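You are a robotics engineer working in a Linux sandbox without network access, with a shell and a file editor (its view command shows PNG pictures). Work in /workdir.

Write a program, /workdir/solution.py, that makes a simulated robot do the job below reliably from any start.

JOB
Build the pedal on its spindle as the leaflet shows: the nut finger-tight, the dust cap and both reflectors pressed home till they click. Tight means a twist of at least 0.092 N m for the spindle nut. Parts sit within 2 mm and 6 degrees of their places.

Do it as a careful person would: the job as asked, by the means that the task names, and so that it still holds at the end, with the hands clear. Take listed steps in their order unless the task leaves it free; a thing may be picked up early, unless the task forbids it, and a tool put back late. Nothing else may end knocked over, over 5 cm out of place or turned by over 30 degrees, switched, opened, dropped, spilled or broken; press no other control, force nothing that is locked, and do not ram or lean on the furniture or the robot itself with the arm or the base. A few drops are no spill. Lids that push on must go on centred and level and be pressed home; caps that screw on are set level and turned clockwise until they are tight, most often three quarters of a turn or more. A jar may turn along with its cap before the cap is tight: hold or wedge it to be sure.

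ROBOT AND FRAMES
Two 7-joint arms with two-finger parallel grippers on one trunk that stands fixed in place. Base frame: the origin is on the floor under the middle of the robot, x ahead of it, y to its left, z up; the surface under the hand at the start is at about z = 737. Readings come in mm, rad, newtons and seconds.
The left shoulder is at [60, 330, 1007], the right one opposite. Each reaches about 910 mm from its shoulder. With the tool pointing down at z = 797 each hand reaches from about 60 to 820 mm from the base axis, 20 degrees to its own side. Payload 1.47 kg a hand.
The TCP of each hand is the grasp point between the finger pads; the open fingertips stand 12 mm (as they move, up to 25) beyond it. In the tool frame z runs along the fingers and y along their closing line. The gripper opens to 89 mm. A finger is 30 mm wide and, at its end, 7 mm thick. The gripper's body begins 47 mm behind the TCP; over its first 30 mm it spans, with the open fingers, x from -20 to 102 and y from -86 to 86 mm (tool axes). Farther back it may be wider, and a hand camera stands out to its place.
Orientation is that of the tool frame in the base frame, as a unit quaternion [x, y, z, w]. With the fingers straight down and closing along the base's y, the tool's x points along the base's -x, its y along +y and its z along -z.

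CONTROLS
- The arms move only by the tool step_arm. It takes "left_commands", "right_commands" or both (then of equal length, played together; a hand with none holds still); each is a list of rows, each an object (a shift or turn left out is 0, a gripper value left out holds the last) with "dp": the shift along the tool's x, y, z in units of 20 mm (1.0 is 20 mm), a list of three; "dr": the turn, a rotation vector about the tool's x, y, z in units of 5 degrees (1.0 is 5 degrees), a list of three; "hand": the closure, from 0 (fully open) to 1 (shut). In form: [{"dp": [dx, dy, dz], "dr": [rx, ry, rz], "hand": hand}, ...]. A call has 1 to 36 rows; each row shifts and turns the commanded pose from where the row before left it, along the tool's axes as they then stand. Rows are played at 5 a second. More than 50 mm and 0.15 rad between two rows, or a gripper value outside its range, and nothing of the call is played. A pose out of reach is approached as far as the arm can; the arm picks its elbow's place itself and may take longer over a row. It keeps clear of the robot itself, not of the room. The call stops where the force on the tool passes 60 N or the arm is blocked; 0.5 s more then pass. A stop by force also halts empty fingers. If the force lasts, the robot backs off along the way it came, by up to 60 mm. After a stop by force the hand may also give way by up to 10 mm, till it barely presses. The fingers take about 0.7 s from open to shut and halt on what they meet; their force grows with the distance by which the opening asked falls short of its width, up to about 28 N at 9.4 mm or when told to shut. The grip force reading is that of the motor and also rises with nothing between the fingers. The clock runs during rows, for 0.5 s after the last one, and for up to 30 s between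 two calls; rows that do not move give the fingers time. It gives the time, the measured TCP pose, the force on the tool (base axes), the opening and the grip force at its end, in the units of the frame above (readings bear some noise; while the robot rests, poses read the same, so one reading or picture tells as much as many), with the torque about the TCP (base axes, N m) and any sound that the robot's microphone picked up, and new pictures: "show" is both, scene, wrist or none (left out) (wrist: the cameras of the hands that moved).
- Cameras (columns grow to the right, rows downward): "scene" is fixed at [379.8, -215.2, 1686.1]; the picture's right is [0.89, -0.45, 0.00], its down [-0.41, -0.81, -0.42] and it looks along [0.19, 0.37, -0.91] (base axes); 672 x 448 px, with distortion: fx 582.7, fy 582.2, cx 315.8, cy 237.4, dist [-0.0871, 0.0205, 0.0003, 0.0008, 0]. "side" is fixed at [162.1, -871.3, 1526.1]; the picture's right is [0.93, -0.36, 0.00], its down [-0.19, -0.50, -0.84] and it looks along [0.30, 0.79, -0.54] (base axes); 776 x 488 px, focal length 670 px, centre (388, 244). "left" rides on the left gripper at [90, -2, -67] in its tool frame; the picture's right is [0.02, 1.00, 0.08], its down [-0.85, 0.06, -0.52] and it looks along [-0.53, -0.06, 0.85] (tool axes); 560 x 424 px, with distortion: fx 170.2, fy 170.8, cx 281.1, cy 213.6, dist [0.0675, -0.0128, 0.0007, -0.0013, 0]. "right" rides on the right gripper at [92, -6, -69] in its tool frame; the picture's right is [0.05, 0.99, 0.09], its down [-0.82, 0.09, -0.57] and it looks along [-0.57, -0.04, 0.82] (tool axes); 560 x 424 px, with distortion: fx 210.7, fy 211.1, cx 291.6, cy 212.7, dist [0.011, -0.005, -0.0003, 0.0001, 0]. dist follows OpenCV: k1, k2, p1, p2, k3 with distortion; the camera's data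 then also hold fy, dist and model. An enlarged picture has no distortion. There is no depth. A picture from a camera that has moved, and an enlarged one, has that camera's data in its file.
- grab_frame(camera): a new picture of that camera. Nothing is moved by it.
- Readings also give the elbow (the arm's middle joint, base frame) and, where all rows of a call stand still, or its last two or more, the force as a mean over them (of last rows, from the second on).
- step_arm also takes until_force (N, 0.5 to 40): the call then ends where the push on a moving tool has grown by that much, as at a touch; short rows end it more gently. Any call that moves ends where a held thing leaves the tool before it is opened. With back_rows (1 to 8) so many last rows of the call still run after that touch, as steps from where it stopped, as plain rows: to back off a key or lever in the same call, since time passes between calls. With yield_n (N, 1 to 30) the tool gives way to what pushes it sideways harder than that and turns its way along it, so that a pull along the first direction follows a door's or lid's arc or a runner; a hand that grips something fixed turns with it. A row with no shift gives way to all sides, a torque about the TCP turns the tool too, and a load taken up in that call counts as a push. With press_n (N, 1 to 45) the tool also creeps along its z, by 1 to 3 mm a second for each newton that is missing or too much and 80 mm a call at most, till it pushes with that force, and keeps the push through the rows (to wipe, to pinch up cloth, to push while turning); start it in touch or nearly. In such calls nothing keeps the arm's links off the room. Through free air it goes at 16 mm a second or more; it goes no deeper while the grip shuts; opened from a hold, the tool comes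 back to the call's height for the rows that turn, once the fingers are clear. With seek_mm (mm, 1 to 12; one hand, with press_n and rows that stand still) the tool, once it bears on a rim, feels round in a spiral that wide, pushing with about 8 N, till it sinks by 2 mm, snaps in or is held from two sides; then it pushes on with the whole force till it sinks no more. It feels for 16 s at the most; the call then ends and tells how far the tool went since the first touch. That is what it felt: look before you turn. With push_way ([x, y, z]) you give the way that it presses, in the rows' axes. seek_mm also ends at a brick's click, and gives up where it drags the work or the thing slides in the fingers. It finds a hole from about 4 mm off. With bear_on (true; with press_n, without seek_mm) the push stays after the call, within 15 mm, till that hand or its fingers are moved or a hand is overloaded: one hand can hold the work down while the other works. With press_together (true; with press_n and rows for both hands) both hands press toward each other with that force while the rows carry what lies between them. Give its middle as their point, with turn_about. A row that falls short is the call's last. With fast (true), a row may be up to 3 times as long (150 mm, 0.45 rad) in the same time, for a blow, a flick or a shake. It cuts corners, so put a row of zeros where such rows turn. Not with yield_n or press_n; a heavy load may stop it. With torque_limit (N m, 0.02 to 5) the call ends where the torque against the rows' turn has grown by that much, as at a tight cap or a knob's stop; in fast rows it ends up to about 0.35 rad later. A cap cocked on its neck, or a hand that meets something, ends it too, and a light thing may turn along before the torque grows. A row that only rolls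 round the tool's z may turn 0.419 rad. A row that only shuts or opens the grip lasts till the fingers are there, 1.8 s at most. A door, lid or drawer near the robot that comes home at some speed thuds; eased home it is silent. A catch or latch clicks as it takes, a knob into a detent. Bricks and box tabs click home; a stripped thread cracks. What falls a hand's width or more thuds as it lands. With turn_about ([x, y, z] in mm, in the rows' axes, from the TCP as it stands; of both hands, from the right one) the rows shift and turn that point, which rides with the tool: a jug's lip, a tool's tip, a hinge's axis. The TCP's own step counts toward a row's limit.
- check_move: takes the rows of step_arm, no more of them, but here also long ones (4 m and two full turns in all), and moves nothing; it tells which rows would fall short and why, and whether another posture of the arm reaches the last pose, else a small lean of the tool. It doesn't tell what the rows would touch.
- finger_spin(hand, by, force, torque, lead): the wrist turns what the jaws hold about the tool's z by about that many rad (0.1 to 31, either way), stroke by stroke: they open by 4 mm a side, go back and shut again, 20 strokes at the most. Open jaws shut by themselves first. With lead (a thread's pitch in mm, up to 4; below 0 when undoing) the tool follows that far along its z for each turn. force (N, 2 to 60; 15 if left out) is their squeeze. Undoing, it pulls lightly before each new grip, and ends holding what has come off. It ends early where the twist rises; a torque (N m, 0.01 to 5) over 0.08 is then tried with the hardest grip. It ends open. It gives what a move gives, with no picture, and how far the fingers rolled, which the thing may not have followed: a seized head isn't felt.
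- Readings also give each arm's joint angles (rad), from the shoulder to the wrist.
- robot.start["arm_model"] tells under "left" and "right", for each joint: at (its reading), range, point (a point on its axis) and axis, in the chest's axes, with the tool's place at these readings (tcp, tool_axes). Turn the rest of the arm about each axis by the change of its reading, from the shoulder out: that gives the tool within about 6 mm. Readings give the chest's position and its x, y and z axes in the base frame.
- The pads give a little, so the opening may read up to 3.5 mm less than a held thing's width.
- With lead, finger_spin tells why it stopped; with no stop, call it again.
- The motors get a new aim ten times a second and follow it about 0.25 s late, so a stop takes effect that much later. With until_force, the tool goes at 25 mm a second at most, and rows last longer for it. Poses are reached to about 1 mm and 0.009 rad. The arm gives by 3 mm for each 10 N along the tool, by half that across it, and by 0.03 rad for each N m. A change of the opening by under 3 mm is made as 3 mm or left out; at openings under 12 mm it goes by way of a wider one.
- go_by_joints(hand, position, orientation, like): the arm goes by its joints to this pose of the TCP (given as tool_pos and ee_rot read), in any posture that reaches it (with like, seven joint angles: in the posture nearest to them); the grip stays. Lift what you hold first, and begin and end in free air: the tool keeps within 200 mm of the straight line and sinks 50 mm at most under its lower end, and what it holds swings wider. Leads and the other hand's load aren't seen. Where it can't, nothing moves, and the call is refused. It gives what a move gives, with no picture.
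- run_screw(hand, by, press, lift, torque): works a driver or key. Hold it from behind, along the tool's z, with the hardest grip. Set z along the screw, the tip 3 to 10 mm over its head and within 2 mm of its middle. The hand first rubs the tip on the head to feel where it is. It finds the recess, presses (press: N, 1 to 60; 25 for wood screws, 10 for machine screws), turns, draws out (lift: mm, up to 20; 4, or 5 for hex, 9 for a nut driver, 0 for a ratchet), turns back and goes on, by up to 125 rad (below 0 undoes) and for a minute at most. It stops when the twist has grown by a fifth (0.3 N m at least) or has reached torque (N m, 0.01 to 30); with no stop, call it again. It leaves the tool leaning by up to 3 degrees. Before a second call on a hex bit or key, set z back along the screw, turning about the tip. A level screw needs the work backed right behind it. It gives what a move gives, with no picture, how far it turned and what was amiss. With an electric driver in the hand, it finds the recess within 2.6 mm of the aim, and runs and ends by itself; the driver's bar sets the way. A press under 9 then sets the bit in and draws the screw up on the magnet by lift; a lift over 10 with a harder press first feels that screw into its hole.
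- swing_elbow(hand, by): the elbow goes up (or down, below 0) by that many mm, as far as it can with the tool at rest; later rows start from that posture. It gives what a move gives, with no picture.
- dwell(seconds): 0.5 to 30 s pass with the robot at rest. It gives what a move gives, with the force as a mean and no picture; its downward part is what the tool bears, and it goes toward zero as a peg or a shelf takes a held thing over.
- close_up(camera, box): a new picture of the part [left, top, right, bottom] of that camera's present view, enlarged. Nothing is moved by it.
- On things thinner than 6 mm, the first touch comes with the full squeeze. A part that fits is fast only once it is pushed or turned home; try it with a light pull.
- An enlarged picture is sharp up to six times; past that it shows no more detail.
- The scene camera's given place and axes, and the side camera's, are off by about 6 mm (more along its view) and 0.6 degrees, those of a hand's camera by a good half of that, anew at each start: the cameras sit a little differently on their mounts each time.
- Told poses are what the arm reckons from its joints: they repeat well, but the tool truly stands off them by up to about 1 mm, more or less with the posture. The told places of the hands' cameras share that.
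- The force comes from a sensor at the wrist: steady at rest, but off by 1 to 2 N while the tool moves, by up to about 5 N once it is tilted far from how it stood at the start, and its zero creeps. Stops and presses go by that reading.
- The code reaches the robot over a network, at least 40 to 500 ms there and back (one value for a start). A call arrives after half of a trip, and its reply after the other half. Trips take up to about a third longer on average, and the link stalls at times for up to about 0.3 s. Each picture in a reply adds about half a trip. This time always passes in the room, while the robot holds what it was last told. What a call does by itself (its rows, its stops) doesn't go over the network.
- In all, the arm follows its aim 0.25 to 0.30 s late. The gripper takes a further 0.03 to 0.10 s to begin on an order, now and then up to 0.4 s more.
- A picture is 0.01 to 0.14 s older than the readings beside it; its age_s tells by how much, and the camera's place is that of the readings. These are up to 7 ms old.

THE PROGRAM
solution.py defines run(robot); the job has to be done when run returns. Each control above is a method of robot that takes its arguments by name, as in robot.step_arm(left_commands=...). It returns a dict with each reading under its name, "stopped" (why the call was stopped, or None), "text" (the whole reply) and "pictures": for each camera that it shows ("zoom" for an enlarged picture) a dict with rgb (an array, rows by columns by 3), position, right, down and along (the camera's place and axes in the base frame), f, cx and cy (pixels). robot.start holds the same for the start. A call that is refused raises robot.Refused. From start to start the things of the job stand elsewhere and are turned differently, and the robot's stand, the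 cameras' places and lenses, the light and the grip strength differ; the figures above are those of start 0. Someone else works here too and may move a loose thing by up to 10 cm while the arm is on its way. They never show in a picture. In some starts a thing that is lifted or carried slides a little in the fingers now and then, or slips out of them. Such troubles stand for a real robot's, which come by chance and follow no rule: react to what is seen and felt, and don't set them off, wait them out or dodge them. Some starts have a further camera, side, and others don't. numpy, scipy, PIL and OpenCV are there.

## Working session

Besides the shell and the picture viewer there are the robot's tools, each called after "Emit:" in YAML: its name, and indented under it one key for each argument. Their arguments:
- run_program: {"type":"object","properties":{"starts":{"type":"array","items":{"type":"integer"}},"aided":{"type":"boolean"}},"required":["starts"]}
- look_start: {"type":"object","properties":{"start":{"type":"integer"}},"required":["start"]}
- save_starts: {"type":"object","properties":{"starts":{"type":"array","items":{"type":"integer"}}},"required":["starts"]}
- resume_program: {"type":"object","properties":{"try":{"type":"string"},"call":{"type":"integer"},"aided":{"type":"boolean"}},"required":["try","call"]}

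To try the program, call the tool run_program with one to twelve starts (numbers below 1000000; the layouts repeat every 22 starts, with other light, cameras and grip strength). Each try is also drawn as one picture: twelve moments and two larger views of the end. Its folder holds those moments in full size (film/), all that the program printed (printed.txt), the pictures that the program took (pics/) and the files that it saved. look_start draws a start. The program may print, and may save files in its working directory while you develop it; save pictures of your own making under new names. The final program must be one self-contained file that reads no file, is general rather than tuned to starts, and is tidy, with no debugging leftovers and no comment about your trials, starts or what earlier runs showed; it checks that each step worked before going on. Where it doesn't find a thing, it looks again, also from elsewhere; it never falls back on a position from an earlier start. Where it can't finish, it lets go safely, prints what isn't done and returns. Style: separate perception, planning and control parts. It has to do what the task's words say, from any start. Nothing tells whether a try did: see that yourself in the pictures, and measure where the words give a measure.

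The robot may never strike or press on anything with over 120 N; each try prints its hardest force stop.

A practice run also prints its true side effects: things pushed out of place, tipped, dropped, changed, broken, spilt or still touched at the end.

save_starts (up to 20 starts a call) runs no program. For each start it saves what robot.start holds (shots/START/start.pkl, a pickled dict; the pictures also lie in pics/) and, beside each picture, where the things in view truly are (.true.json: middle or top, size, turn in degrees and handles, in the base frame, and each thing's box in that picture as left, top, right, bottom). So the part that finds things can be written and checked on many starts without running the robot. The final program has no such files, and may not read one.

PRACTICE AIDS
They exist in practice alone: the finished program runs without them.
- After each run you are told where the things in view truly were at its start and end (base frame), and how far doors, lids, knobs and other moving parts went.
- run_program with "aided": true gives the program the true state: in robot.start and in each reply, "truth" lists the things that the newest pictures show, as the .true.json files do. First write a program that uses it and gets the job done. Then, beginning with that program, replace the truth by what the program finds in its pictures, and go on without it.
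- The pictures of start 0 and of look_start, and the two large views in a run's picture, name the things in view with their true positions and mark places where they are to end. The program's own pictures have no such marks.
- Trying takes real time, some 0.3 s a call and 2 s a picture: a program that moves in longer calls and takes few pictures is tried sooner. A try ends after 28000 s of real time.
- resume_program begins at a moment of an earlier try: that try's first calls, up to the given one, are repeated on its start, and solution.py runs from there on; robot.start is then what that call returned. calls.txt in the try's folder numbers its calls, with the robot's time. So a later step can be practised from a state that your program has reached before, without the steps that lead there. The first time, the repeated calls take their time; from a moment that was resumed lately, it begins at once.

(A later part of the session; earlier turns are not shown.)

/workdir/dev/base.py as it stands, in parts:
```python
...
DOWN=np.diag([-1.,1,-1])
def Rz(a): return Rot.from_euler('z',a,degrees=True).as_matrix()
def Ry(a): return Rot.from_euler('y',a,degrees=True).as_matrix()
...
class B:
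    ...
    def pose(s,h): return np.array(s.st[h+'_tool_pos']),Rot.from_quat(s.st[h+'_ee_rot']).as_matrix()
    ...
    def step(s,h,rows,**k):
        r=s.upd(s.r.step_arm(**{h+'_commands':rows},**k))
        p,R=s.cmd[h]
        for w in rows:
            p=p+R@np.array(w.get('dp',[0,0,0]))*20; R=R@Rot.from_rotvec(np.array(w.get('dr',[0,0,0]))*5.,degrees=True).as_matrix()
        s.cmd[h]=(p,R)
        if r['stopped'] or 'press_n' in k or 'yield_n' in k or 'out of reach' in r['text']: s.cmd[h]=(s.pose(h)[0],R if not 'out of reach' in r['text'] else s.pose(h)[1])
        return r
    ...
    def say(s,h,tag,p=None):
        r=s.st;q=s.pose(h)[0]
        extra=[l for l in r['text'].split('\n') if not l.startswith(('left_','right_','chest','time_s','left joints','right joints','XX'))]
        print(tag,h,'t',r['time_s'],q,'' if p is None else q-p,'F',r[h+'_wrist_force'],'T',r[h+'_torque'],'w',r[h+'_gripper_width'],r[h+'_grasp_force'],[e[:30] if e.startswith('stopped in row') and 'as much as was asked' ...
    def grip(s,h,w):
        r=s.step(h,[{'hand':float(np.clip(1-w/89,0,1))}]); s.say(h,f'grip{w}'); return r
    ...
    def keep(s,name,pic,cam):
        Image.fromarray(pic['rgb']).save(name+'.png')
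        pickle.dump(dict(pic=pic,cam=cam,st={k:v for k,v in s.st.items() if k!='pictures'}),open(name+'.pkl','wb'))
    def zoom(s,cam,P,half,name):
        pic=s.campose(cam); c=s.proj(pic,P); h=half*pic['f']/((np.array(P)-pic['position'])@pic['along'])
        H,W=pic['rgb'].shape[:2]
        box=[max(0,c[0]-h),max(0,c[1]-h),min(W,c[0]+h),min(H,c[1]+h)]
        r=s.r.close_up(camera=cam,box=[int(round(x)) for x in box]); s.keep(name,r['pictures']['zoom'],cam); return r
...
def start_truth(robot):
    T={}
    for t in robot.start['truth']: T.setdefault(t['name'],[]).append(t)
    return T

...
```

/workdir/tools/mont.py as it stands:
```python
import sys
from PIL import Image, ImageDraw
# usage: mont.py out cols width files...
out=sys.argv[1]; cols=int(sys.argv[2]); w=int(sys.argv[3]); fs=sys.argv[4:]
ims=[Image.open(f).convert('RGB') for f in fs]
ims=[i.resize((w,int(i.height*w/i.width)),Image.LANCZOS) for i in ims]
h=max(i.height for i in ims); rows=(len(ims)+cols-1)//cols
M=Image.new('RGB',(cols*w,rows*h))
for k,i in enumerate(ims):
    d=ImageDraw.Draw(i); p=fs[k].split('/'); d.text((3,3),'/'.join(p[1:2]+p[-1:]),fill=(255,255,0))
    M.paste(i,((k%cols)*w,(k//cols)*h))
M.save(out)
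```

```bash
cd /workdir
cat >> dev/base.py <<'EOF'
SH={'left':np.array([60,330.]),'right':np.array([60,-330.])}
def swing(R):
    z=-R[:,2]; ax=np.cross([0,0,1.],z); n=np.linalg.norm(ax)
    lean=ax/n*np.arctan2(n,z[2]) if n>1e-9 else np.zeros(3)
    Q=Rot.from_rotvec(-lean).as_matrix()@R@DOWN
    return lean,np.arctan2(Q[1,0],Q[0,0])
def fly(b,h,p,R,settle=2):
    p0,R0=b.cmd[h]; p=np.array(p,float)
    l0,y0=swing(R0); l1,y1=swing(R)
    az=lambda q:np.arctan2(*(q[:2]-SH[h])[::-1])
    near=lambda a,r:r+(a-r+np.pi)%(2*np.pi)-np.pi
    y0=near(y0,az(p0)+np.pi+b.st[h+'_joint angles'][6]*(1 if h=='left' else -1)); y1=near(y1,az(p)+np.pi)
    n=max(1,int(np.ceil(max(np.linalg.norm(p-p0)/30,(abs(y1-y0)+np.linalg.norm(l1-l0))/0.14))))
    rows=[];pc,Rc=p0,R0
    for i in range(1,n+1):
        t=i/n; q=p0+(p-p0)*t; Q=Rot.from_rotvec(l0+(l1-l0)*t).as_matrix()@Rz(np.degrees(y0+(y1-y0)*t))@DOWN
        rows+=b.rows(pc,Rc,q,Q,step=49,ang=.149); pc,Rc=q,Q
    rows+=[{}]*settle
    for i in range(0,len(rows),36):
        r=b.step(h,rows[i:i+36])
        if r['stopped'] or 'out of reach' in r['text']: b.say(h,'fly',p); return False
    return True
EOF
cat > dev/e5.py <<'EOF'
def run(robot):
    b=B(robot); T=start_truth(robot); t0=time.time()
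    pickle.dump(robot.start,open('start.pkl','wb'))
    sp=np.array(T['spindle block'][0]['centre']); sp[2]=T['spindle block'][0]['foot_top_z'][1]
    park={'left':([450,380,1020],Rz(120)@DOWN),'right':([450,-380,1020],Rz(-120)@DOWN)}
    for h in park: fly(b,h,*park[h])
    body=np.array(T['pedal body'][0]['centre'])
    for h,sg in (('left',1),('right',-1)):
        for w in (89,30,89):
            b.grip(h,w); p,R=b.pose(h)
            if w==30: b.zoom(h,p+R@[0,0,8],32,f'{h}_f{w}')
            else:
                for k in(-1,1): b.zoom(h,p+R@[0,46*k,-5],30,f'{h}_f{w}_{k}')
        for k,(yaw,tilt,d) in enumerate([(60,0,[-10,0,40]),(150,0,[-40,20,40]),(240,0,[-20,10,40]),(150,25,[-30,10,50]),(100,-25,[0,70,30])]):
            fly(b,h,sp+np.array(d)*[1,sg,1],Rz(sg*yaw)@DOWN@Ry(tilt))
            b.zoom(h,sp-[0,0,75],75,f'{h}_{k}_block'); b.zoom(h,sp-[0,0,8],18,f'{h}_{k}_tip'); b.zoom(h,sp-[0,0,88],30,f'{h}_{k}_collar')
            b.keep(f'{h}_{k}_wide',robot.close_up(camera=h,box=[0,0,560,424])['pictures']['zoom'],h)
            for n in ('red sealed bearing','green sealed bearing'):
                try: b.zoom(h,T[n][0]['centre'],25,f'{h}_{k}_{n[:3]}')
                except Exception as e: print(n,k,repr(e)[:100])
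        for n,t in [(n,t) for n in T for t in T[n] if n not in('spindle block','pedal board','pedal leaflet')]:
            c=np.array(t['centre'])
            if (c[1]>-10)!=(h=='left'): continue
            far=np.linalg.norm(c[:2]-SH[h])>660
            for k,yaw in enumerate((70,130,190,250) if n=='pedal body' else (110,220)):
                R=Rz(sg*yaw)@DOWN
                if far: R=Ry(-22)@R
                top=np.array([c[0],c[1],t['foot_top_z'][1]])
                q=top-R@[0,0,62]
                fly(b,h,[*b.cmd[h][0][:2],max(930,b.cmd[h][0][2])],b.cmd[h][1],0); fly(b,h,[q[0],q[1],930],R,0); fly(b,h,q,R)
                b.zoom(h,c,max(t['size'])*.68+3,f'{h}_p{k}_{n.replace(" ","")}{int(c[1])}')
        fly(b,h,[*b.cmd[h][0][:2],950],b.cmd[h][1],0)
        fly(b,h,*park[h])
    # gripper seen from the other hand
    fly(b,'right',[450,-150,1000],Rz(-90)@DOWN@Ry(70))
    for k,(yaw,w) in enumerate([(180,89),(90,89),(90,24),(270,5),(180,24)]):
        fly(b,'left',[450,150,1000],Rz(yaw)@DOWN); b.grip('left',w)
        b.zoom('right',[450,150,1110],150,f'grip{k}'); b.zoom('right',[450,150,1030],70,f'gripz{k}')
    for i in range(16):
        b.step('left',[{'dp':[0.15/20,0.1/20,0]}]); print(b.cmd['left'][0][:2],b.pose('left')[0][:2],end='|')
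    print('real',time.time()-t0)
EOF
cat dev/base.py dev/e5.py > solution.py
```

```text
(no output)
```

Emit:
run_program:
  starts: [0,10]
  aided: true

```text
start 0: the program ran to its end; ended at 245 s after 201 calls; force stops 0; side effects: none; picture: runs/016_start0/film.png
truly, at the start (base frame, mm): pedal seal middle [530.0, 157.0, 759.0], turned 93.0 degrees; red sealed bearing middle [603.0, 165.0, 760.0], turned 95.0 degrees; pedal body middle [441.0, -2.0, 753.0], turned -88.0 degrees; green sealed bearing middle [560.0, -131.0, 761.0], turned 94.0 degrees; spindle nut middle [530.0, -114.0, 754.0], turned -59.0 degrees; dust cap middle [640.0, 265.0, 748.0], turned -144.0 degrees; pedal reflector middle [696.0, -73.0, 775.0], turned 80.0 degrees; pedal reflector middle [741.0, -105.0, 775.0], turned -92.0 degrees; spindle block middle [600.0, 19.0, 815.0], turned -84.0 degrees; pedal board middle [630.0, 22.0, 750.0], turned -84.0 degrees
truly, at the end (base frame, mm): pedal seal middle [530.0, 157.0, 759.0], turned 93.0 degrees; red sealed bearing middle [603.0, 165.0, 760.0], turned 95.0 degrees; pedal body middle [441.0, -2.0, 753.0], turned -88.0 degrees; green sealed bearing middle [560.0, -131.0, 761.0], turned 94.0 degrees; spindle nut middle [530.0, -114.0, 754.0], turned -59.0 degrees; dust cap middle [640.0, 265.0, 748.0], turned -144.0 degrees; pedal reflector middle [696.0, -73.0, 775.0], turned 80.0 degrees; pedal reflector middle [741.0, -105.0, 775.0], turned -92.0 degrees; spindle block middle [600.0, 19.0, 815.0], turned -84.0 degrees; pedal board middle [630.0, 22.0, 750.0], turned -84.0 degrees
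grip89 left t 9.0 [ 450.2  379.5 1020.2]  F [-0.3, 0.1, -0.2] T [-0.02, -0.06, 0.0] w 88.8 0.0 []
grip30 left t 10.8 [ 450.2  379.5 1020.2]  F [-0.3, 0.1, -0.2] T [-0.02, -0.06, 0.0] w 29.7 0.1 []
grip89 left t 12.3 [ 450.2  379.5 1020.2]  F [-0.3, 0.1, -0.1] T [-0.02, -0.06, 0.0] w 88.8 0.0 []
green sealed bearing 4 Refused('31721828 is not a number from 0 to 424')
grip89 right t 112.2 [ 449.5 -380.  1019.5]  F [-0.1, -0.2, -0.1] T [0.03, -0.03, -0.01] w 88.8 0.1 []
grip30 right t 114.2 [ 449.5 -380.  1019.5]  F [-0.2, -0.3, -0.2] T [0.06, -0.04, -0.01] w 30.0 0.0 []
grip89 right t 115.7 [ 449.5 -380.  1019.5]  F [-0.3, -0.2, -0.2] T [0.04, -0.05, -0.01] w 88.8 0.0 []
red sealed bearing 4 Refused('40759922 is not a number from 0 to 560')
grip89 left t 209.8 [ 450.4  149.3 1000.1]  F [0.2, -0.2, -0.3] T [0.03, 0.03, 0.02] w 88.8 0.0 []
grip89 left t 214.6 [ 450.8  150.  1000.2]  F [0.1, 0.0, -0.2] T [0.01, 0.02, 0.01] w 88.8 0.1 []
grip24 left t 217.9 [ 450.8  150.  1000.3]  F [0.2, -0.1, -0.2] T [0.02, 0.03, 0.01] w 24.0 0.1 []
grip5 left t 225.2 [ 450.8  149.1 1000.1]  F [0.3, 0.0, -0.1] T [-0.02, 0.03, 0.01] w 5.7 0.0 []
grip24 left t 230.5 [451.  149.5 999.8]  F [0.0, -0.3, -0.2] T [0.04, -0.01, 0.01] w 23.7 0.0 []
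[450.15 149.9 ] [451.  149.5]|[450.3 149.8] [451.  149.5]|[450.45 149.7 ] [451.  149.5]|[450.6 149.6] [451.  149.5]|[450.75 149.5 ] [451.  149.5]|[450.9 149.4] [451.  149.5]|[451.05 149.3 ] [451.6 149.2]|[451.2 149.2] [451.5 149.1]|[451.35 149.1 ] [451.5 149.1]|[451.5 149. ] [451.5 149.2]|[451.65 148.9 ] [451.5 149.2]|[451.8 148.8] [451.5 149.1]|[451.95 148.7 ] [451.3 148.4]|[452.1 148.6] [451.2 148.3]|[452.25 148.5 ] [451.9 147.8]|[452.4 148.4] [451.9 147.8]|real 170.64631414413452

start 10: the program ran to its end; ended at 321 s after 201 calls; force stops 0; side effects: none; picture: runs/016_start10/film.png
truly, at the start (base frame, mm): pedal seal middle [550.0, 209.0, 759.0], turned -91.0 degrees; red sealed bearing middle [546.0, -75.0, 760.0], turned 89.0 degrees; pedal body middle [470.0, 80.0, 778.0], turned -24.0 degrees; green sealed bearing middle [618.0, 209.0, 761.0], turned -95.0 degrees; spindle nut middle [537.0, -184.0, 742.0], turned 121.0 degrees; dust cap middle [640.0, 176.0, 760.0], turned -145.0 degrees; pedal reflector middle [715.0, -12.0, 775.0], turned 98.0 degrees; pedal reflector middle [711.0, -64.0, 775.0], turned 113.0 degrees; spindle block middle [602.0, 66.0, 815.0], turned -91.0 degrees; pedal board middle [631.0, 66.0, 750.0], turned -91.0 degrees
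truly, at the end (base frame, mm): pedal seal middle [550.0, 209.0, 759.0], turned -91.0 degrees; red sealed bearing middle [546.0, -75.0, 760.0], turned 89.0 degrees; pedal body middle [470.0, 80.0, 778.0], turned -24.0 degrees; green sealed bearing middle [618.0, 209.0, 761.0], turned -95.0 degrees; spindle nut middle [537.0, -184.0, 742.0], turned 121.0 degrees; dust cap middle [640.0, 176.0, 760.0], turned -145.0 degrees; pedal reflector middle [715.0, -12.0, 775.0], turned 98.0 degrees; pedal reflector middle [711.0, -64.0, 775.0], turned 113.0 degrees; spindle block middle [602.0, 66.0, 815.0], turned -91.0 degrees; pedal board middle [631.0, 66.0, 750.0], turned -91.0 degrees
grip89 left t 9.7 [ 450.2  379.9 1019.9]  F [-0.3, -0.1, 0.1] T [0.01, -0.02, 0.0] w 88.8 0.0 []
grip30 left t 12.8 [ 450.2  379.9 1019.9]  F [-0.2, 0.0, 0.3] T [0.0, -0.03, 0.0] w 30.0 0.0 []
grip89 left t 15.2 [ 450.2  379.9 1019.9]  F [-0.3, -0.1, 0.0] T [0.02, -0.03, 0.0] w 88.5 0.1 []
red sealed bearing 4 Refused('195386 is not a number from 0 to 424')
grip89 right t 143.5 [ 450.1 -380.3 1019.5]  F [0.1, 0.1, -0.3] T [-0.02, 0.02, 0.01] w 88.8 0.1 []
grip30 right t 146.6 [ 450.1 -380.3 1019.5]  F [0.1, 0.1, -0.3] T [-0.02, 0.02, 0.01] w 29.7 0.1 []
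grip89 right t 148.9 [ 450.1 -380.3 1019.5]  F [0.1, 0.0, -0.2] T [0.0, 0.01, 0.01] w 88.5 0.0 []
green sealed bearing 4 Refused('-3670542 is not a number from 0 to 560')
fly right t 194.5 [601.2  -4.6 910. ] [ -0.8  -0.6 -20. ] F [0.3, -0.5, -0.2] T [0.06, 0.04, -0.02] w 88.5 0.0 ['right hand out of reach, approached as far as the arm can: row 1 (row 1: the arm is stretched; short by 20.0 mm and 0.0 rad)']
grip89 left t 273.8 [ 450.   149.9 1000.3]  F [-0.1, 0.0, 0.1] T [0.0, -0.01, 0.01] w 88.5 0.1 []
grip89 left t 280.3 [ 450.4  150.  1000.4]  F [-0.2, 0.0, 0.1] T [0.0, -0.03, 0.0] w 88.5 0.0 []
grip24 left t 284.9 [ 450.4  150.  1000.4]  F [-0.2, -0.1, 0.1] T [0.02, -0.02, 0.0] w 24.4 0.1 []
grip5 left t 293.8 [ 450.   150.4 1000.4]  F [-0.5, 0.0, 0.2] T [0.01, -0.08, 0.0] w 4.8 0.1 []
grip24 left t 300.4 [ 450.2  150.1 1000.3]  F [-0.3, 0.1, 0.1] T [-0.01, -0.06, 0.0] w 23.5 0.0 []
[450.15 149.9 ] [450.2 150.2]|[450.3 149.8] [450.2 150.1]|[450.45 149.7 ] [450.2 150.1]|[450.6 149.6] [450.2 150.2]|[450.75 149.5 ] [451.3 149.5]|[450.9 149.4] [451.3 149.5]|[451.05 149.3 ] [451.3 149.5]|[451.2 149.2] [451.3 149.5]|[451.35 149.1 ] [451.3 149.5]|[451.5 149. ] [451.3 149.5]|[451.65 148.9 ] [451.3 149.5]|[451.8 148.8] [451.8 149. ]|[451.95 148.7 ] [451.8 148.9]|[452.1 148.6] [451.8 149. ]|[452.25 148.5 ] [451.8 149. ]|[452.4 148.4] [451.8 149. ]|real 205.1498146057129
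```

```bash
cd /workdir && cat dev/base.py && cat dev/e5.py && ls runs && ls runs/016_start0 | head -200
```

```text
import numpy as np, pickle, time
from PIL import Image
from scipy.spatial.transform import Rotation as Rot
np.set_printoptions(precision=2, suppress=True, linewidth=200)
DOWN=np.diag([-1.,1,-1])
def Rz(a): return Rot.from_euler('z',a,degrees=True).as_matrix()
def Ry(a): return Rot.from_euler('y',a,degrees=True).as_matrix()
def Rx(a): return Rot.from_euler('x',a,degrees=True).as_matrix()
class B:
    def __init__(s,robot):
        s.r=robot; s.st=robot.start; s.n=0; s.cmd={h:s.pose(h) for h in('left','right')}
    def pose(s,h): return np.array(s.st[h+'_tool_pos']),Rot.from_quat(s.st[h+'_ee_rot']).as_matrix()
    def upd(s,r):
        if 'left_tool_pos' in r or 'right_tool_pos' in r: s.st={**s.st,**r}
        return r
    def rows(s,p0,R0,p,R,step=30,ang=0.14):
        rv=Rot.from_matrix(R0.T@R).as_rotvec()
        n=max(1,int(np.ceil(max(np.linalg.norm(p-p0)/step,np.linalg.norm(rv)/ang))))
        out=[];Rc=R0
        for i in range(n):
            out.append({'dp':list(Rc.T@(p-p0)/n/20),'dr':list(np.degrees(rv)/n/5)})
            Rc=Rc@Rot.from_rotvec(rv/n).as_matrix()
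        return out
    def step(s,h,rows,**k):
        r=s.upd(s.r.step_arm(**{h+'_commands':rows},**k))
        p,R=s.cmd[h]
        for w in rows:
            p=p+R@np.array(w.get('dp',[0,0,0]))*20; R=R@Rot.from_rotvec(np.array(w.get('dr',[0,0,0]))*5.,degrees=True).as_matrix()
        s.cmd[h]=(p,R)
        if r['stopped'] or 'press_n' in k or 'yield_n' in k or 'out of reach' in r['text']: s.cmd[h]=(s.pose(h)[0],R if not 'out of reach' in r['text'] else s.pose(h)[1])
        return r
    def go(s,h,p,R=None,step=30,again=True,**k):
        p0,R0=s.cmd[h]; R=R0 if R is None else R; p=np.array(p,float)
        rows=s.rows(p0,R0,p,R,step)
        for i in range(0,len(rows),36):
            r=s.step(h,rows[i:i+36],**k)
            if r['stopped']: break
        if not k and not r['stopped'] and 'out of reach' not in r['text'] and again and np.linalg.norm(s.pose(h)[0]-p)>1.2 and np.linalg.norm(r[h+'_wrist_force'])<3:
            s.cmd[h]=(s.pose(h)[0],s.cmd[h][1]); return s.go(h,p,R,step,again=False)
        if k or r['stopped'] or 'out of reach' in r['text']: s.say(h,'go',p)
        return r
    def fine(s,h,p,R):
        p=np.array(p,float); s.go(h,p,R)
        for i in range(5):
            e=p-s.pose(h)[0]
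            if np.linalg.norm(e[:2])<.3: break
            s.go(h,s.cmd[h][0]+e*.8,R,again=False)
    def prof(s,h,n,dz,fmax):
        out=[]
        for i in range(n):
            p,R=s.cmd[h]; r=s.step(h,s.rows(p,R,p-[0,0,dz],R))
            ex=[l for l in r['text'].split('\n') if not l.startswith(('left_','right_','chest','time_s','left joints','right joints','XX'))]
            out.append(f"{r[h+'_tool_pos'][2]}:{r[h+'_wrist_force'][2]}"+(str(ex) if ex else ''))
            if r[h+'_wrist_force'][2]>fmax: break
        print('prof',' '.join(out)); s.say(h,'profend')
    def say(s,h,tag,p=None):
        r=s.st;q=s.pose(h)[0]
        extra=[l for l in r['text'].split('\n') if not l.startswith(('left_','right_','chest','time_s','left joints','right joints','XX'))]
        print(tag,h,'t',r['time_s'],q,'' if p is None else q-p,'F',r[h+'_wrist_force'],'T',r[h+'_torque'],'w',r[h+'_gripper_width'],r[h+'_grasp_force'],[e[:30] if e.startswith('stopped in row') and 'as much as was asked' in e else e[:250] for e in extra])
    def grip(s,h,w):
        r=s.step(h,[{'hand':float(np.clip(1-w/89,0,1))}]); s.say(h,f'grip{w}'); return r
    def proj(s,pic,P):
        d=np.array(P,float)-pic['position']; x=d@pic['right']/(d@pic['along']); y=d@pic['down']/(d@pic['along'])
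        if 'dist' in pic:
            k1,k2,p1,p2,k3=pic['dist']; r2=x*x+y*y; f=1+k1*r2+k2*r2*r2
            x,y=x*f+2*p1*x*y+p2*(r2+2*x*x),y*f+p1*(r2+2*y*y)+2*p2*x*y
        return np.array([pic['f']*x+pic['cx'],pic.get('fy',pic['f'])*y+pic['cy']])
    def campose(s,cam):
        pic=dict(s.r.start['pictures'][cam]) if cam in s.r.start.get('pictures',{}) and cam not in getattr(s,'ref',{}) else None
        if not hasattr(s,'ref'): s.ref={}
        if cam not in s.ref:
            if pic is None: pic=dict(s.r.grab_frame(camera=cam)['pictures'][cam]); st=s.st
            else: st=s.r.start
            s.ref[cam]=(pic,st)
        pic,st=s.ref[cam]; pic=dict(pic)
        if cam in('left','right'):
            p0=np.array(st[cam+'_tool_pos']);R0=Rot.from_quat(st[cam+'_ee_rot']).as_matrix();p,R=s.pose(cam);D=R@R0.T
            pic['position']=p+D@(pic['position']-p0)
            for k in('right','down','along'): pic[k]=D@pic[k]
        return pic
    def keep(s,name,pic,cam):
        Image.fromarray(pic['rgb']).save(name+'.png')
        pickle.dump(dict(pic=pic,cam=cam,st={k:v for k,v in s.st.items() if k!='pictures'}),open(name+'.pkl','wb'))
    def zoom(s,cam,P,half,name):
        pic=s.campose(cam); c=s.proj(pic,P); h=half*pic['f']/((np.array(P)-pic['position'])@pic['along'])
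        H,W=pic['rgb'].shape[:2]
        box=[max(0,c[0]-h),max(0,c[1]-h),min(W,c[0]+h),min(H,c[1]+h)]
        r=s.r.close_up(camera=cam,box=[int(round(x)) for x in box]); s.keep(name,r['pictures']['zoom'],cam); return r
    def frame(s,cam,name):
        r=s.r.grab_frame(camera=cam); s.keep(name,r['pictures'][cam],cam); return r
    def truth(s,cams=('side','scene')):
        T={}
        for c in cams:
            for t in s.r.grab_frame(camera=c).get('truth',[]):
                T.setdefault(t['name'],[])
                if t['centre'] not in [u['centre'] for u in T[t['name']]]: T[t['name']].append(t)
        return T
    def tr(s,*names):
        U=s.truth()
        for n in names: print('   TRUTH',n,[(t['centre'],t['yaw'],t['tilt'],t['foot_top_z']) for t in U.get(n,[])])
        return U
def start_truth(robot):
    T={}
    for t in robot.start['truth']: T.setdefault(t['name'],[]).append(t)
    return T

def ext(w): return np.interp(w,[0,5,13,24,32,45,60,75,89],[24.5,24.8,25.2,25.2,24.8,23.6,21.2,17.3,12.3])
def push(b,h,zend,fmax,dz=2.5):
    out=[]
    F0=np.array(b.st[h+'_wrist_force'])
    for i in range(60):
        F=np.array(b.st[h+'_wrist_force'])-F0
        if F[2]>fmax or b.pose(h)[0][2]<zend: break
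        p,R=b.cmd[h]; r=b.step(h,b.rows(p,R,p+[F[0]*.2,F[1]*.2,-dz],R,step=1.3))
        F=np.array(b.st[h+'_wrist_force'])-F0
        out.append(f"{r[h+'_tool_pos'][2]}:{F[2]:.1f}({F[0]:.0f},{F[1]:.0f})"+(' HEARD' if 'heard' in r['text'] else ''))
    print(' '.join(out), b.cmd[h][0]-b.pose(h)[0])
SH={'left':np.array([60,330.]),'right':np.array([60,-330.])}
def swing(R):
    z=-R[:,2]; ax=np.cross([0,0,1.],z); n=np.linalg.norm(ax)
    lean=ax/n*np.arctan2(n,z[2]) if n>1e-9 else np.zeros(3)
    Q=Rot.from_rotvec(-lean).as_matrix()@R@DOWN
    return lean,np.arctan2(Q[1,0],Q[0,0])
def fly(b,h,p,R,settle=2):
    p0,R0=b.cmd[h]; p=np.array(p,float)
    l0,y0=swing(R0); l1,y1=swing(R)
    az=lambda q:np.arctan2(*(q[:2]-SH[h])[::-1])
    near=lambda a,r:r+(a-r+np.pi)%(2*np.pi)-np.pi
    y0=near(y0,az(p0)+np.pi+b.st[h+'_joint angles'][6]*(1 if h=='left' else -1)); y1=near(y1,az(p)+np.pi)
    n=max(1,int(np.ceil(max(np.linalg.norm(p-p0)/30,(abs(y1-y0)+np.linalg.norm(l1-l0))/0.14))))
    rows=[];pc,Rc=p0,R0
    for i in range(1,n+1):
        t=i/n; q=p0+(p-p0)*t; Q=Rot.from_rotvec(l0+(l1-l0)*t).as_matrix()@Rz(np.degrees(y0+(y1-y0)*t))@DOWN
        rows+=b.rows(pc,Rc,q,Q,step=49,ang=.149); pc,Rc=q,Q
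    rows+=[{}]*settle
    for i in range(0,len(rows),36):
        r=b.step(h,rows[i:i+36])
        if r['stopped'] or 'out of reach' in r['text']: b.say(h,'fly',p); return False
    return True
def run(robot):
    b=B(robot); T=start_truth(robot); t0=time.time()
    pickle.dump(robot.start,open('start.pkl','wb'))
    sp=np.array(T['spindle block'][0]['centre']); sp[2]=T['spindle block'][0]['foot_top_z'][1]
    park={'left':([450,380,1020],Rz(120)@DOWN),'right':([450,-380,1020],Rz(-120)@DOWN)}
    for h in park: fly(b,h,*park[h])
    body=np.array(T['pedal body'][0]['centre'])
    for h,sg in (('left',1),('right',-1)):
        for w in (89,30,89):
            b.grip(h,w); p,R=b.pose(h)
            if w==30: b.zoom(h,p+R@[0,0,8],32,f'{h}_f{w}')
            else:
                for k in(-1,1): b.zoom(h,p+R@[0,46*k,-5],30,f'{h}_f{w}_{k}')
        for k,(yaw,tilt,d) in enumerate([(60,0,[-10,0,40]),(150,0,[-40,20,40]),(240,0,[-20,10,40]),(150,25,[-30,10,50]),(100,-25,[0,70,30])]):
            fly(b,h,sp+np.array(d)*[1,sg,1],Rz(sg*yaw)@DOWN@Ry(tilt))
            b.zoom(h,sp-[0,0,75],75,f'{h}_{k}_block'); b.zoom(h,sp-[0,0,8],18,f'{h}_{k}_tip'); b.zoom(h,sp-[0,0,88],30,f'{h}_{k}_collar')
            b.keep(f'{h}_{k}_wide',robot.close_up(camera=h,box=[0,0,560,424])['pictures']['zoom'],h)
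            for n in ('red sealed bearing','green sealed bearing'):
                try: b.zoom(h,T[n][0]['centre'],25,f'{h}_{k}_{n[:3]}')
                except Exception as e: print(n,k,repr(e)[:100])
        for n,t in [(n,t) for n in T for t in T[n] if n not in('spindle block','pedal board','pedal leaflet')]:
            c=np.array(t['centre'])
            if (c[1]>-10)!=(h=='left'): continue
            far=np.linalg.norm(c[:2]-SH[h])>660
            for k,yaw in enumerate((70,130,190,250) if n=='pedal body' else (110,220)):
                R=Rz(sg*yaw)@DOWN
                if far: R=Ry(-22)@R
                top=np.array([c[0],c[1],t['foot_top_z'][1]])
                q=top-R@[0,0,62]
                fly(b,h,[*b.cmd[h][0][:2],max(930,b.cmd[h][0][2])],b.cmd[h][1],0); fly(b,h,[q[0],q[1],930],R,0); fly(b,h,q,R)
                b.zoom(h,c,max(t['size'])*.68+3,f'{h}_p{k}_{n.replace(" ","")}{int(c[1])}')
        fly(b,h,[*b.cmd[h][0][:2],950],b.cmd[h][1],0)
        fly(b,h,*park[h])
    # gripper seen from the other hand
    fly(b,'right',[450,-150,1000],Rz(-90)@DOWN@Ry(70))
    for k,(yaw,w) in enumerate([(180,89),(90,89),(90,24),(270,5),(180,24)]):
        fly(b,'left',[450,150,1000],Rz(yaw)@DOWN); b.grip('left',w)
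        b.zoom('right',[450,150,1110],150,f'grip{k}'); b.zoom('right',[450,150,1030],70,f'gripz{k}')
    for i in range(16):
        b.step('left',[{'dp':[0.15/20,0.1/20,0]}]); print(b.cmd['left'][0][:2],b.pose('left')[0][:2],end='|')
    print('real',time.time()-t0)
002_start0
003_start2
004_start2
005_start2
006_start2
007_start2
008_start2
009_start2
010_start2
011_start2
012_start2
013_start2
014_start2
015_start2
016_start0
016_start10
calls.txt
film
film.png
grip0.pkl
grip0.png
grip1.pkl
grip1.png
grip2.pkl
grip2.png
grip3.pkl
grip3.png
grip4.pkl
grip4.png
gripz0.pkl
gripz0.png
gripz1.pkl
gripz1.png
gripz2.pkl
gripz2.png
gripz3.pkl
gripz3.png
gripz4.pkl
gripz4.png
left_0_block.pkl
left_0_block.png
left_0_collar.pkl
left_0_collar.png
left_0_gre.pkl
left_0_gre.png
left_0_red.pkl
left_0_red.png
left_0_tip.pkl
left_0_tip.png
left_0_wide.pkl
left_0_wide.png
left_1_block.pkl
left_1_block.png
left_1_collar.pkl
left_1_collar.png
left_1_gre.pkl
left_1_gre.png
left_1_red.pkl
left_1_red.png
left_1_tip.pkl
left_1_tip.png
left_1_wide.pkl
left_1_wide.png
left_2_block.pkl
left_2_block.png
left_2_collar.pkl
left_2_collar.png
left_2_gre.pkl
left_2_gre.png
left_2_red.pkl
left_2_red.png
left_2_tip.pkl
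left_2_tip.png
left_2_wide.pkl
left_2_wide.png
left_3_block.pkl
left_3_block.png
left_3_collar.pkl
left_3_collar.png
left_3_gre.pkl
left_3_gre.png
left_3_red.pkl
left_3_red.png
left_3_tip.pkl
left_3_tip.png
left_3_wide.pkl
left_3_wide.png
left_4_block.pkl
left_4_block.png
left_4_collar.pkl
left_4_collar.png
left_4_red.pkl
left_4_red.png
left_4_tip.pkl
left_4_tip.png
left_4_wide.pkl
left_4_wide.png
left_f30.pkl
left_f30.png
left_f89_-1.pkl
left_f89_-1.png
left_f89_1.pkl
left_f89_1.png
left_p0_dustcap265.pkl
left_p0_dustcap265.png
left_p0_pedalbody-2.pkl
left_p0_pedalbody-2.png
left_p0_pedalseal157.pkl
left_p0_pedalseal157.png
left_p0_redsealedbearing165.pkl
left_p0_redsealedbearing165.png
left_p1_dustcap265.pkl
left_p1_dustcap265.png
left_p1_pedalbody-2.pkl
left_p1_pedalbody-2.png
left_p1_pedalseal157.pkl
left_p1_pedalseal157.png
left_p1_redsealedbearing165.pkl
left_p1_redsealedbearing165.png
left_p2_pedalbody-2.pkl
left_p2_pedalbody-2.png
left_p3_pedalbody-2.pkl
left_p3_pedalbody-2.png
pics
printed.txt
right_0_block.pkl
right_0_block.png
right_0_collar.pkl
right_0_collar.png
right_0_gre.pkl
right_0_gre.png
right_0_red.pkl
right_0_red.png
right_0_tip.pkl
right_0_tip.png
right_0_wide.pkl
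right_0_wide.png
right_1_block.pkl
right_1_block.png
right_1_collar.pkl
right_1_collar.png
right_1_gre.pkl
right_1_gre.png
right_1_red.pkl
right_1_red.png
right_1_tip.pkl
right_1_tip.png
right_1_wide.pkl
right_1_wide.png
right_2_block.pkl
right_2_block.png
right_2_collar.pkl
right_2_collar.png
right_2_gre.pkl
right_2_gre.png
right_2_red.pkl
right_2_red.png
right_2_tip.pkl
right_2_tip.png
right_2_wide.pkl
right_2_wide.png
right_3_block.pkl
right_3_block.png
right_3_collar.pkl
right_3_collar.png
right_3_gre.pkl
right_3_gre.png
right_3_red.pkl
right_3_red.png
right_3_tip.pkl
right_3_tip.png
right_3_wide.pkl
right_3_wide.png
right_4_block.pkl
right_4_block.png
right_4_collar.pkl
right_4_collar.png
right_4_gre.pkl
right_4_gre.png
right_4_tip.pkl
right_4_tip.png
right_4_wide.pkl
right_4_wide.png
right_f30.pkl
right_f30.png
right_f89_-1.pkl
right_f89_-1.png
right_f89_1.pkl
right_f89_1.png
right_p0_greensealedbearing-131.pkl
right_p0_greensealedbearing-131.png
right_p0_pedalreflector-105.pkl
right_p0_pedalreflector-105.png
right_p0_pedalreflector-73.pkl
right_p0_pedalreflector-73.png
right_p0_spindlenut-114.pkl
right_p0_spindlenut-114.png
right_p1_greensealedbearing-131.pkl
right_p1_greensealedbearing-131.png
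right_p1_pedalreflector-105.pkl
right_p1_pedalreflector-105.png
right_p1_pedalreflector-73.pkl
right_p1_pedalreflector-73.png
right_p1_spindlenut-114.pkl
right_p1_spindlenut-114.png
solution.py
start.pkl
```

```bash
cd /workdir && ls runs/016_start10 | grep _p | grep png; R=runs/016_start10; python3 tools/mont.py /tmp/m1.png 2 800 $R/*_p?_pedalbody*.png; python3 tools/mont.py /tmp/m2.png 3 560 $R/left_[0-2]_wide.png $R/left_[0-2]_block.png $R/left_[0-2]_collar.png; python3 -c "
from PIL import Image
import glob
for f in sorted(glob.glob('$R/left_0*.png')): print(f, Image.open(f).size)"
```

```text
left_p0_dustcap176.png
left_p0_greensealedbearing209.png
left_p0_pedalbody80.png
left_p0_pedalseal209.png
left_p1_dustcap176.png
left_p1_greensealedbearing209.png
left_p1_pedalbody80.png
left_p1_pedalseal209.png
left_p2_pedalbody80.png
left_p3_pedalbody80.png
right_p0_pedalreflector-12.png
right_p0_pedalreflector-64.png
right_p0_redsealedbearing-75.png
right_p0_spindlenut-184.png
right_p1_pedalreflector-12.png
right_p1_pedalreflector-64.png
right_p1_redsealedbearing-75.png
right_p1_spindlenut-184.png
runs/016_start10/left_0_block.png (560, 420)
runs/016_start10/left_0_collar.png (560, 420)
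runs/016_start10/left_0_gre.png (560, 420)
runs/016_start10/left_0_red.png (560, 420)
runs/016_start10/left_0_tip.png (560, 420)
runs/016_start10/left_0_wide.png (560, 420)
```

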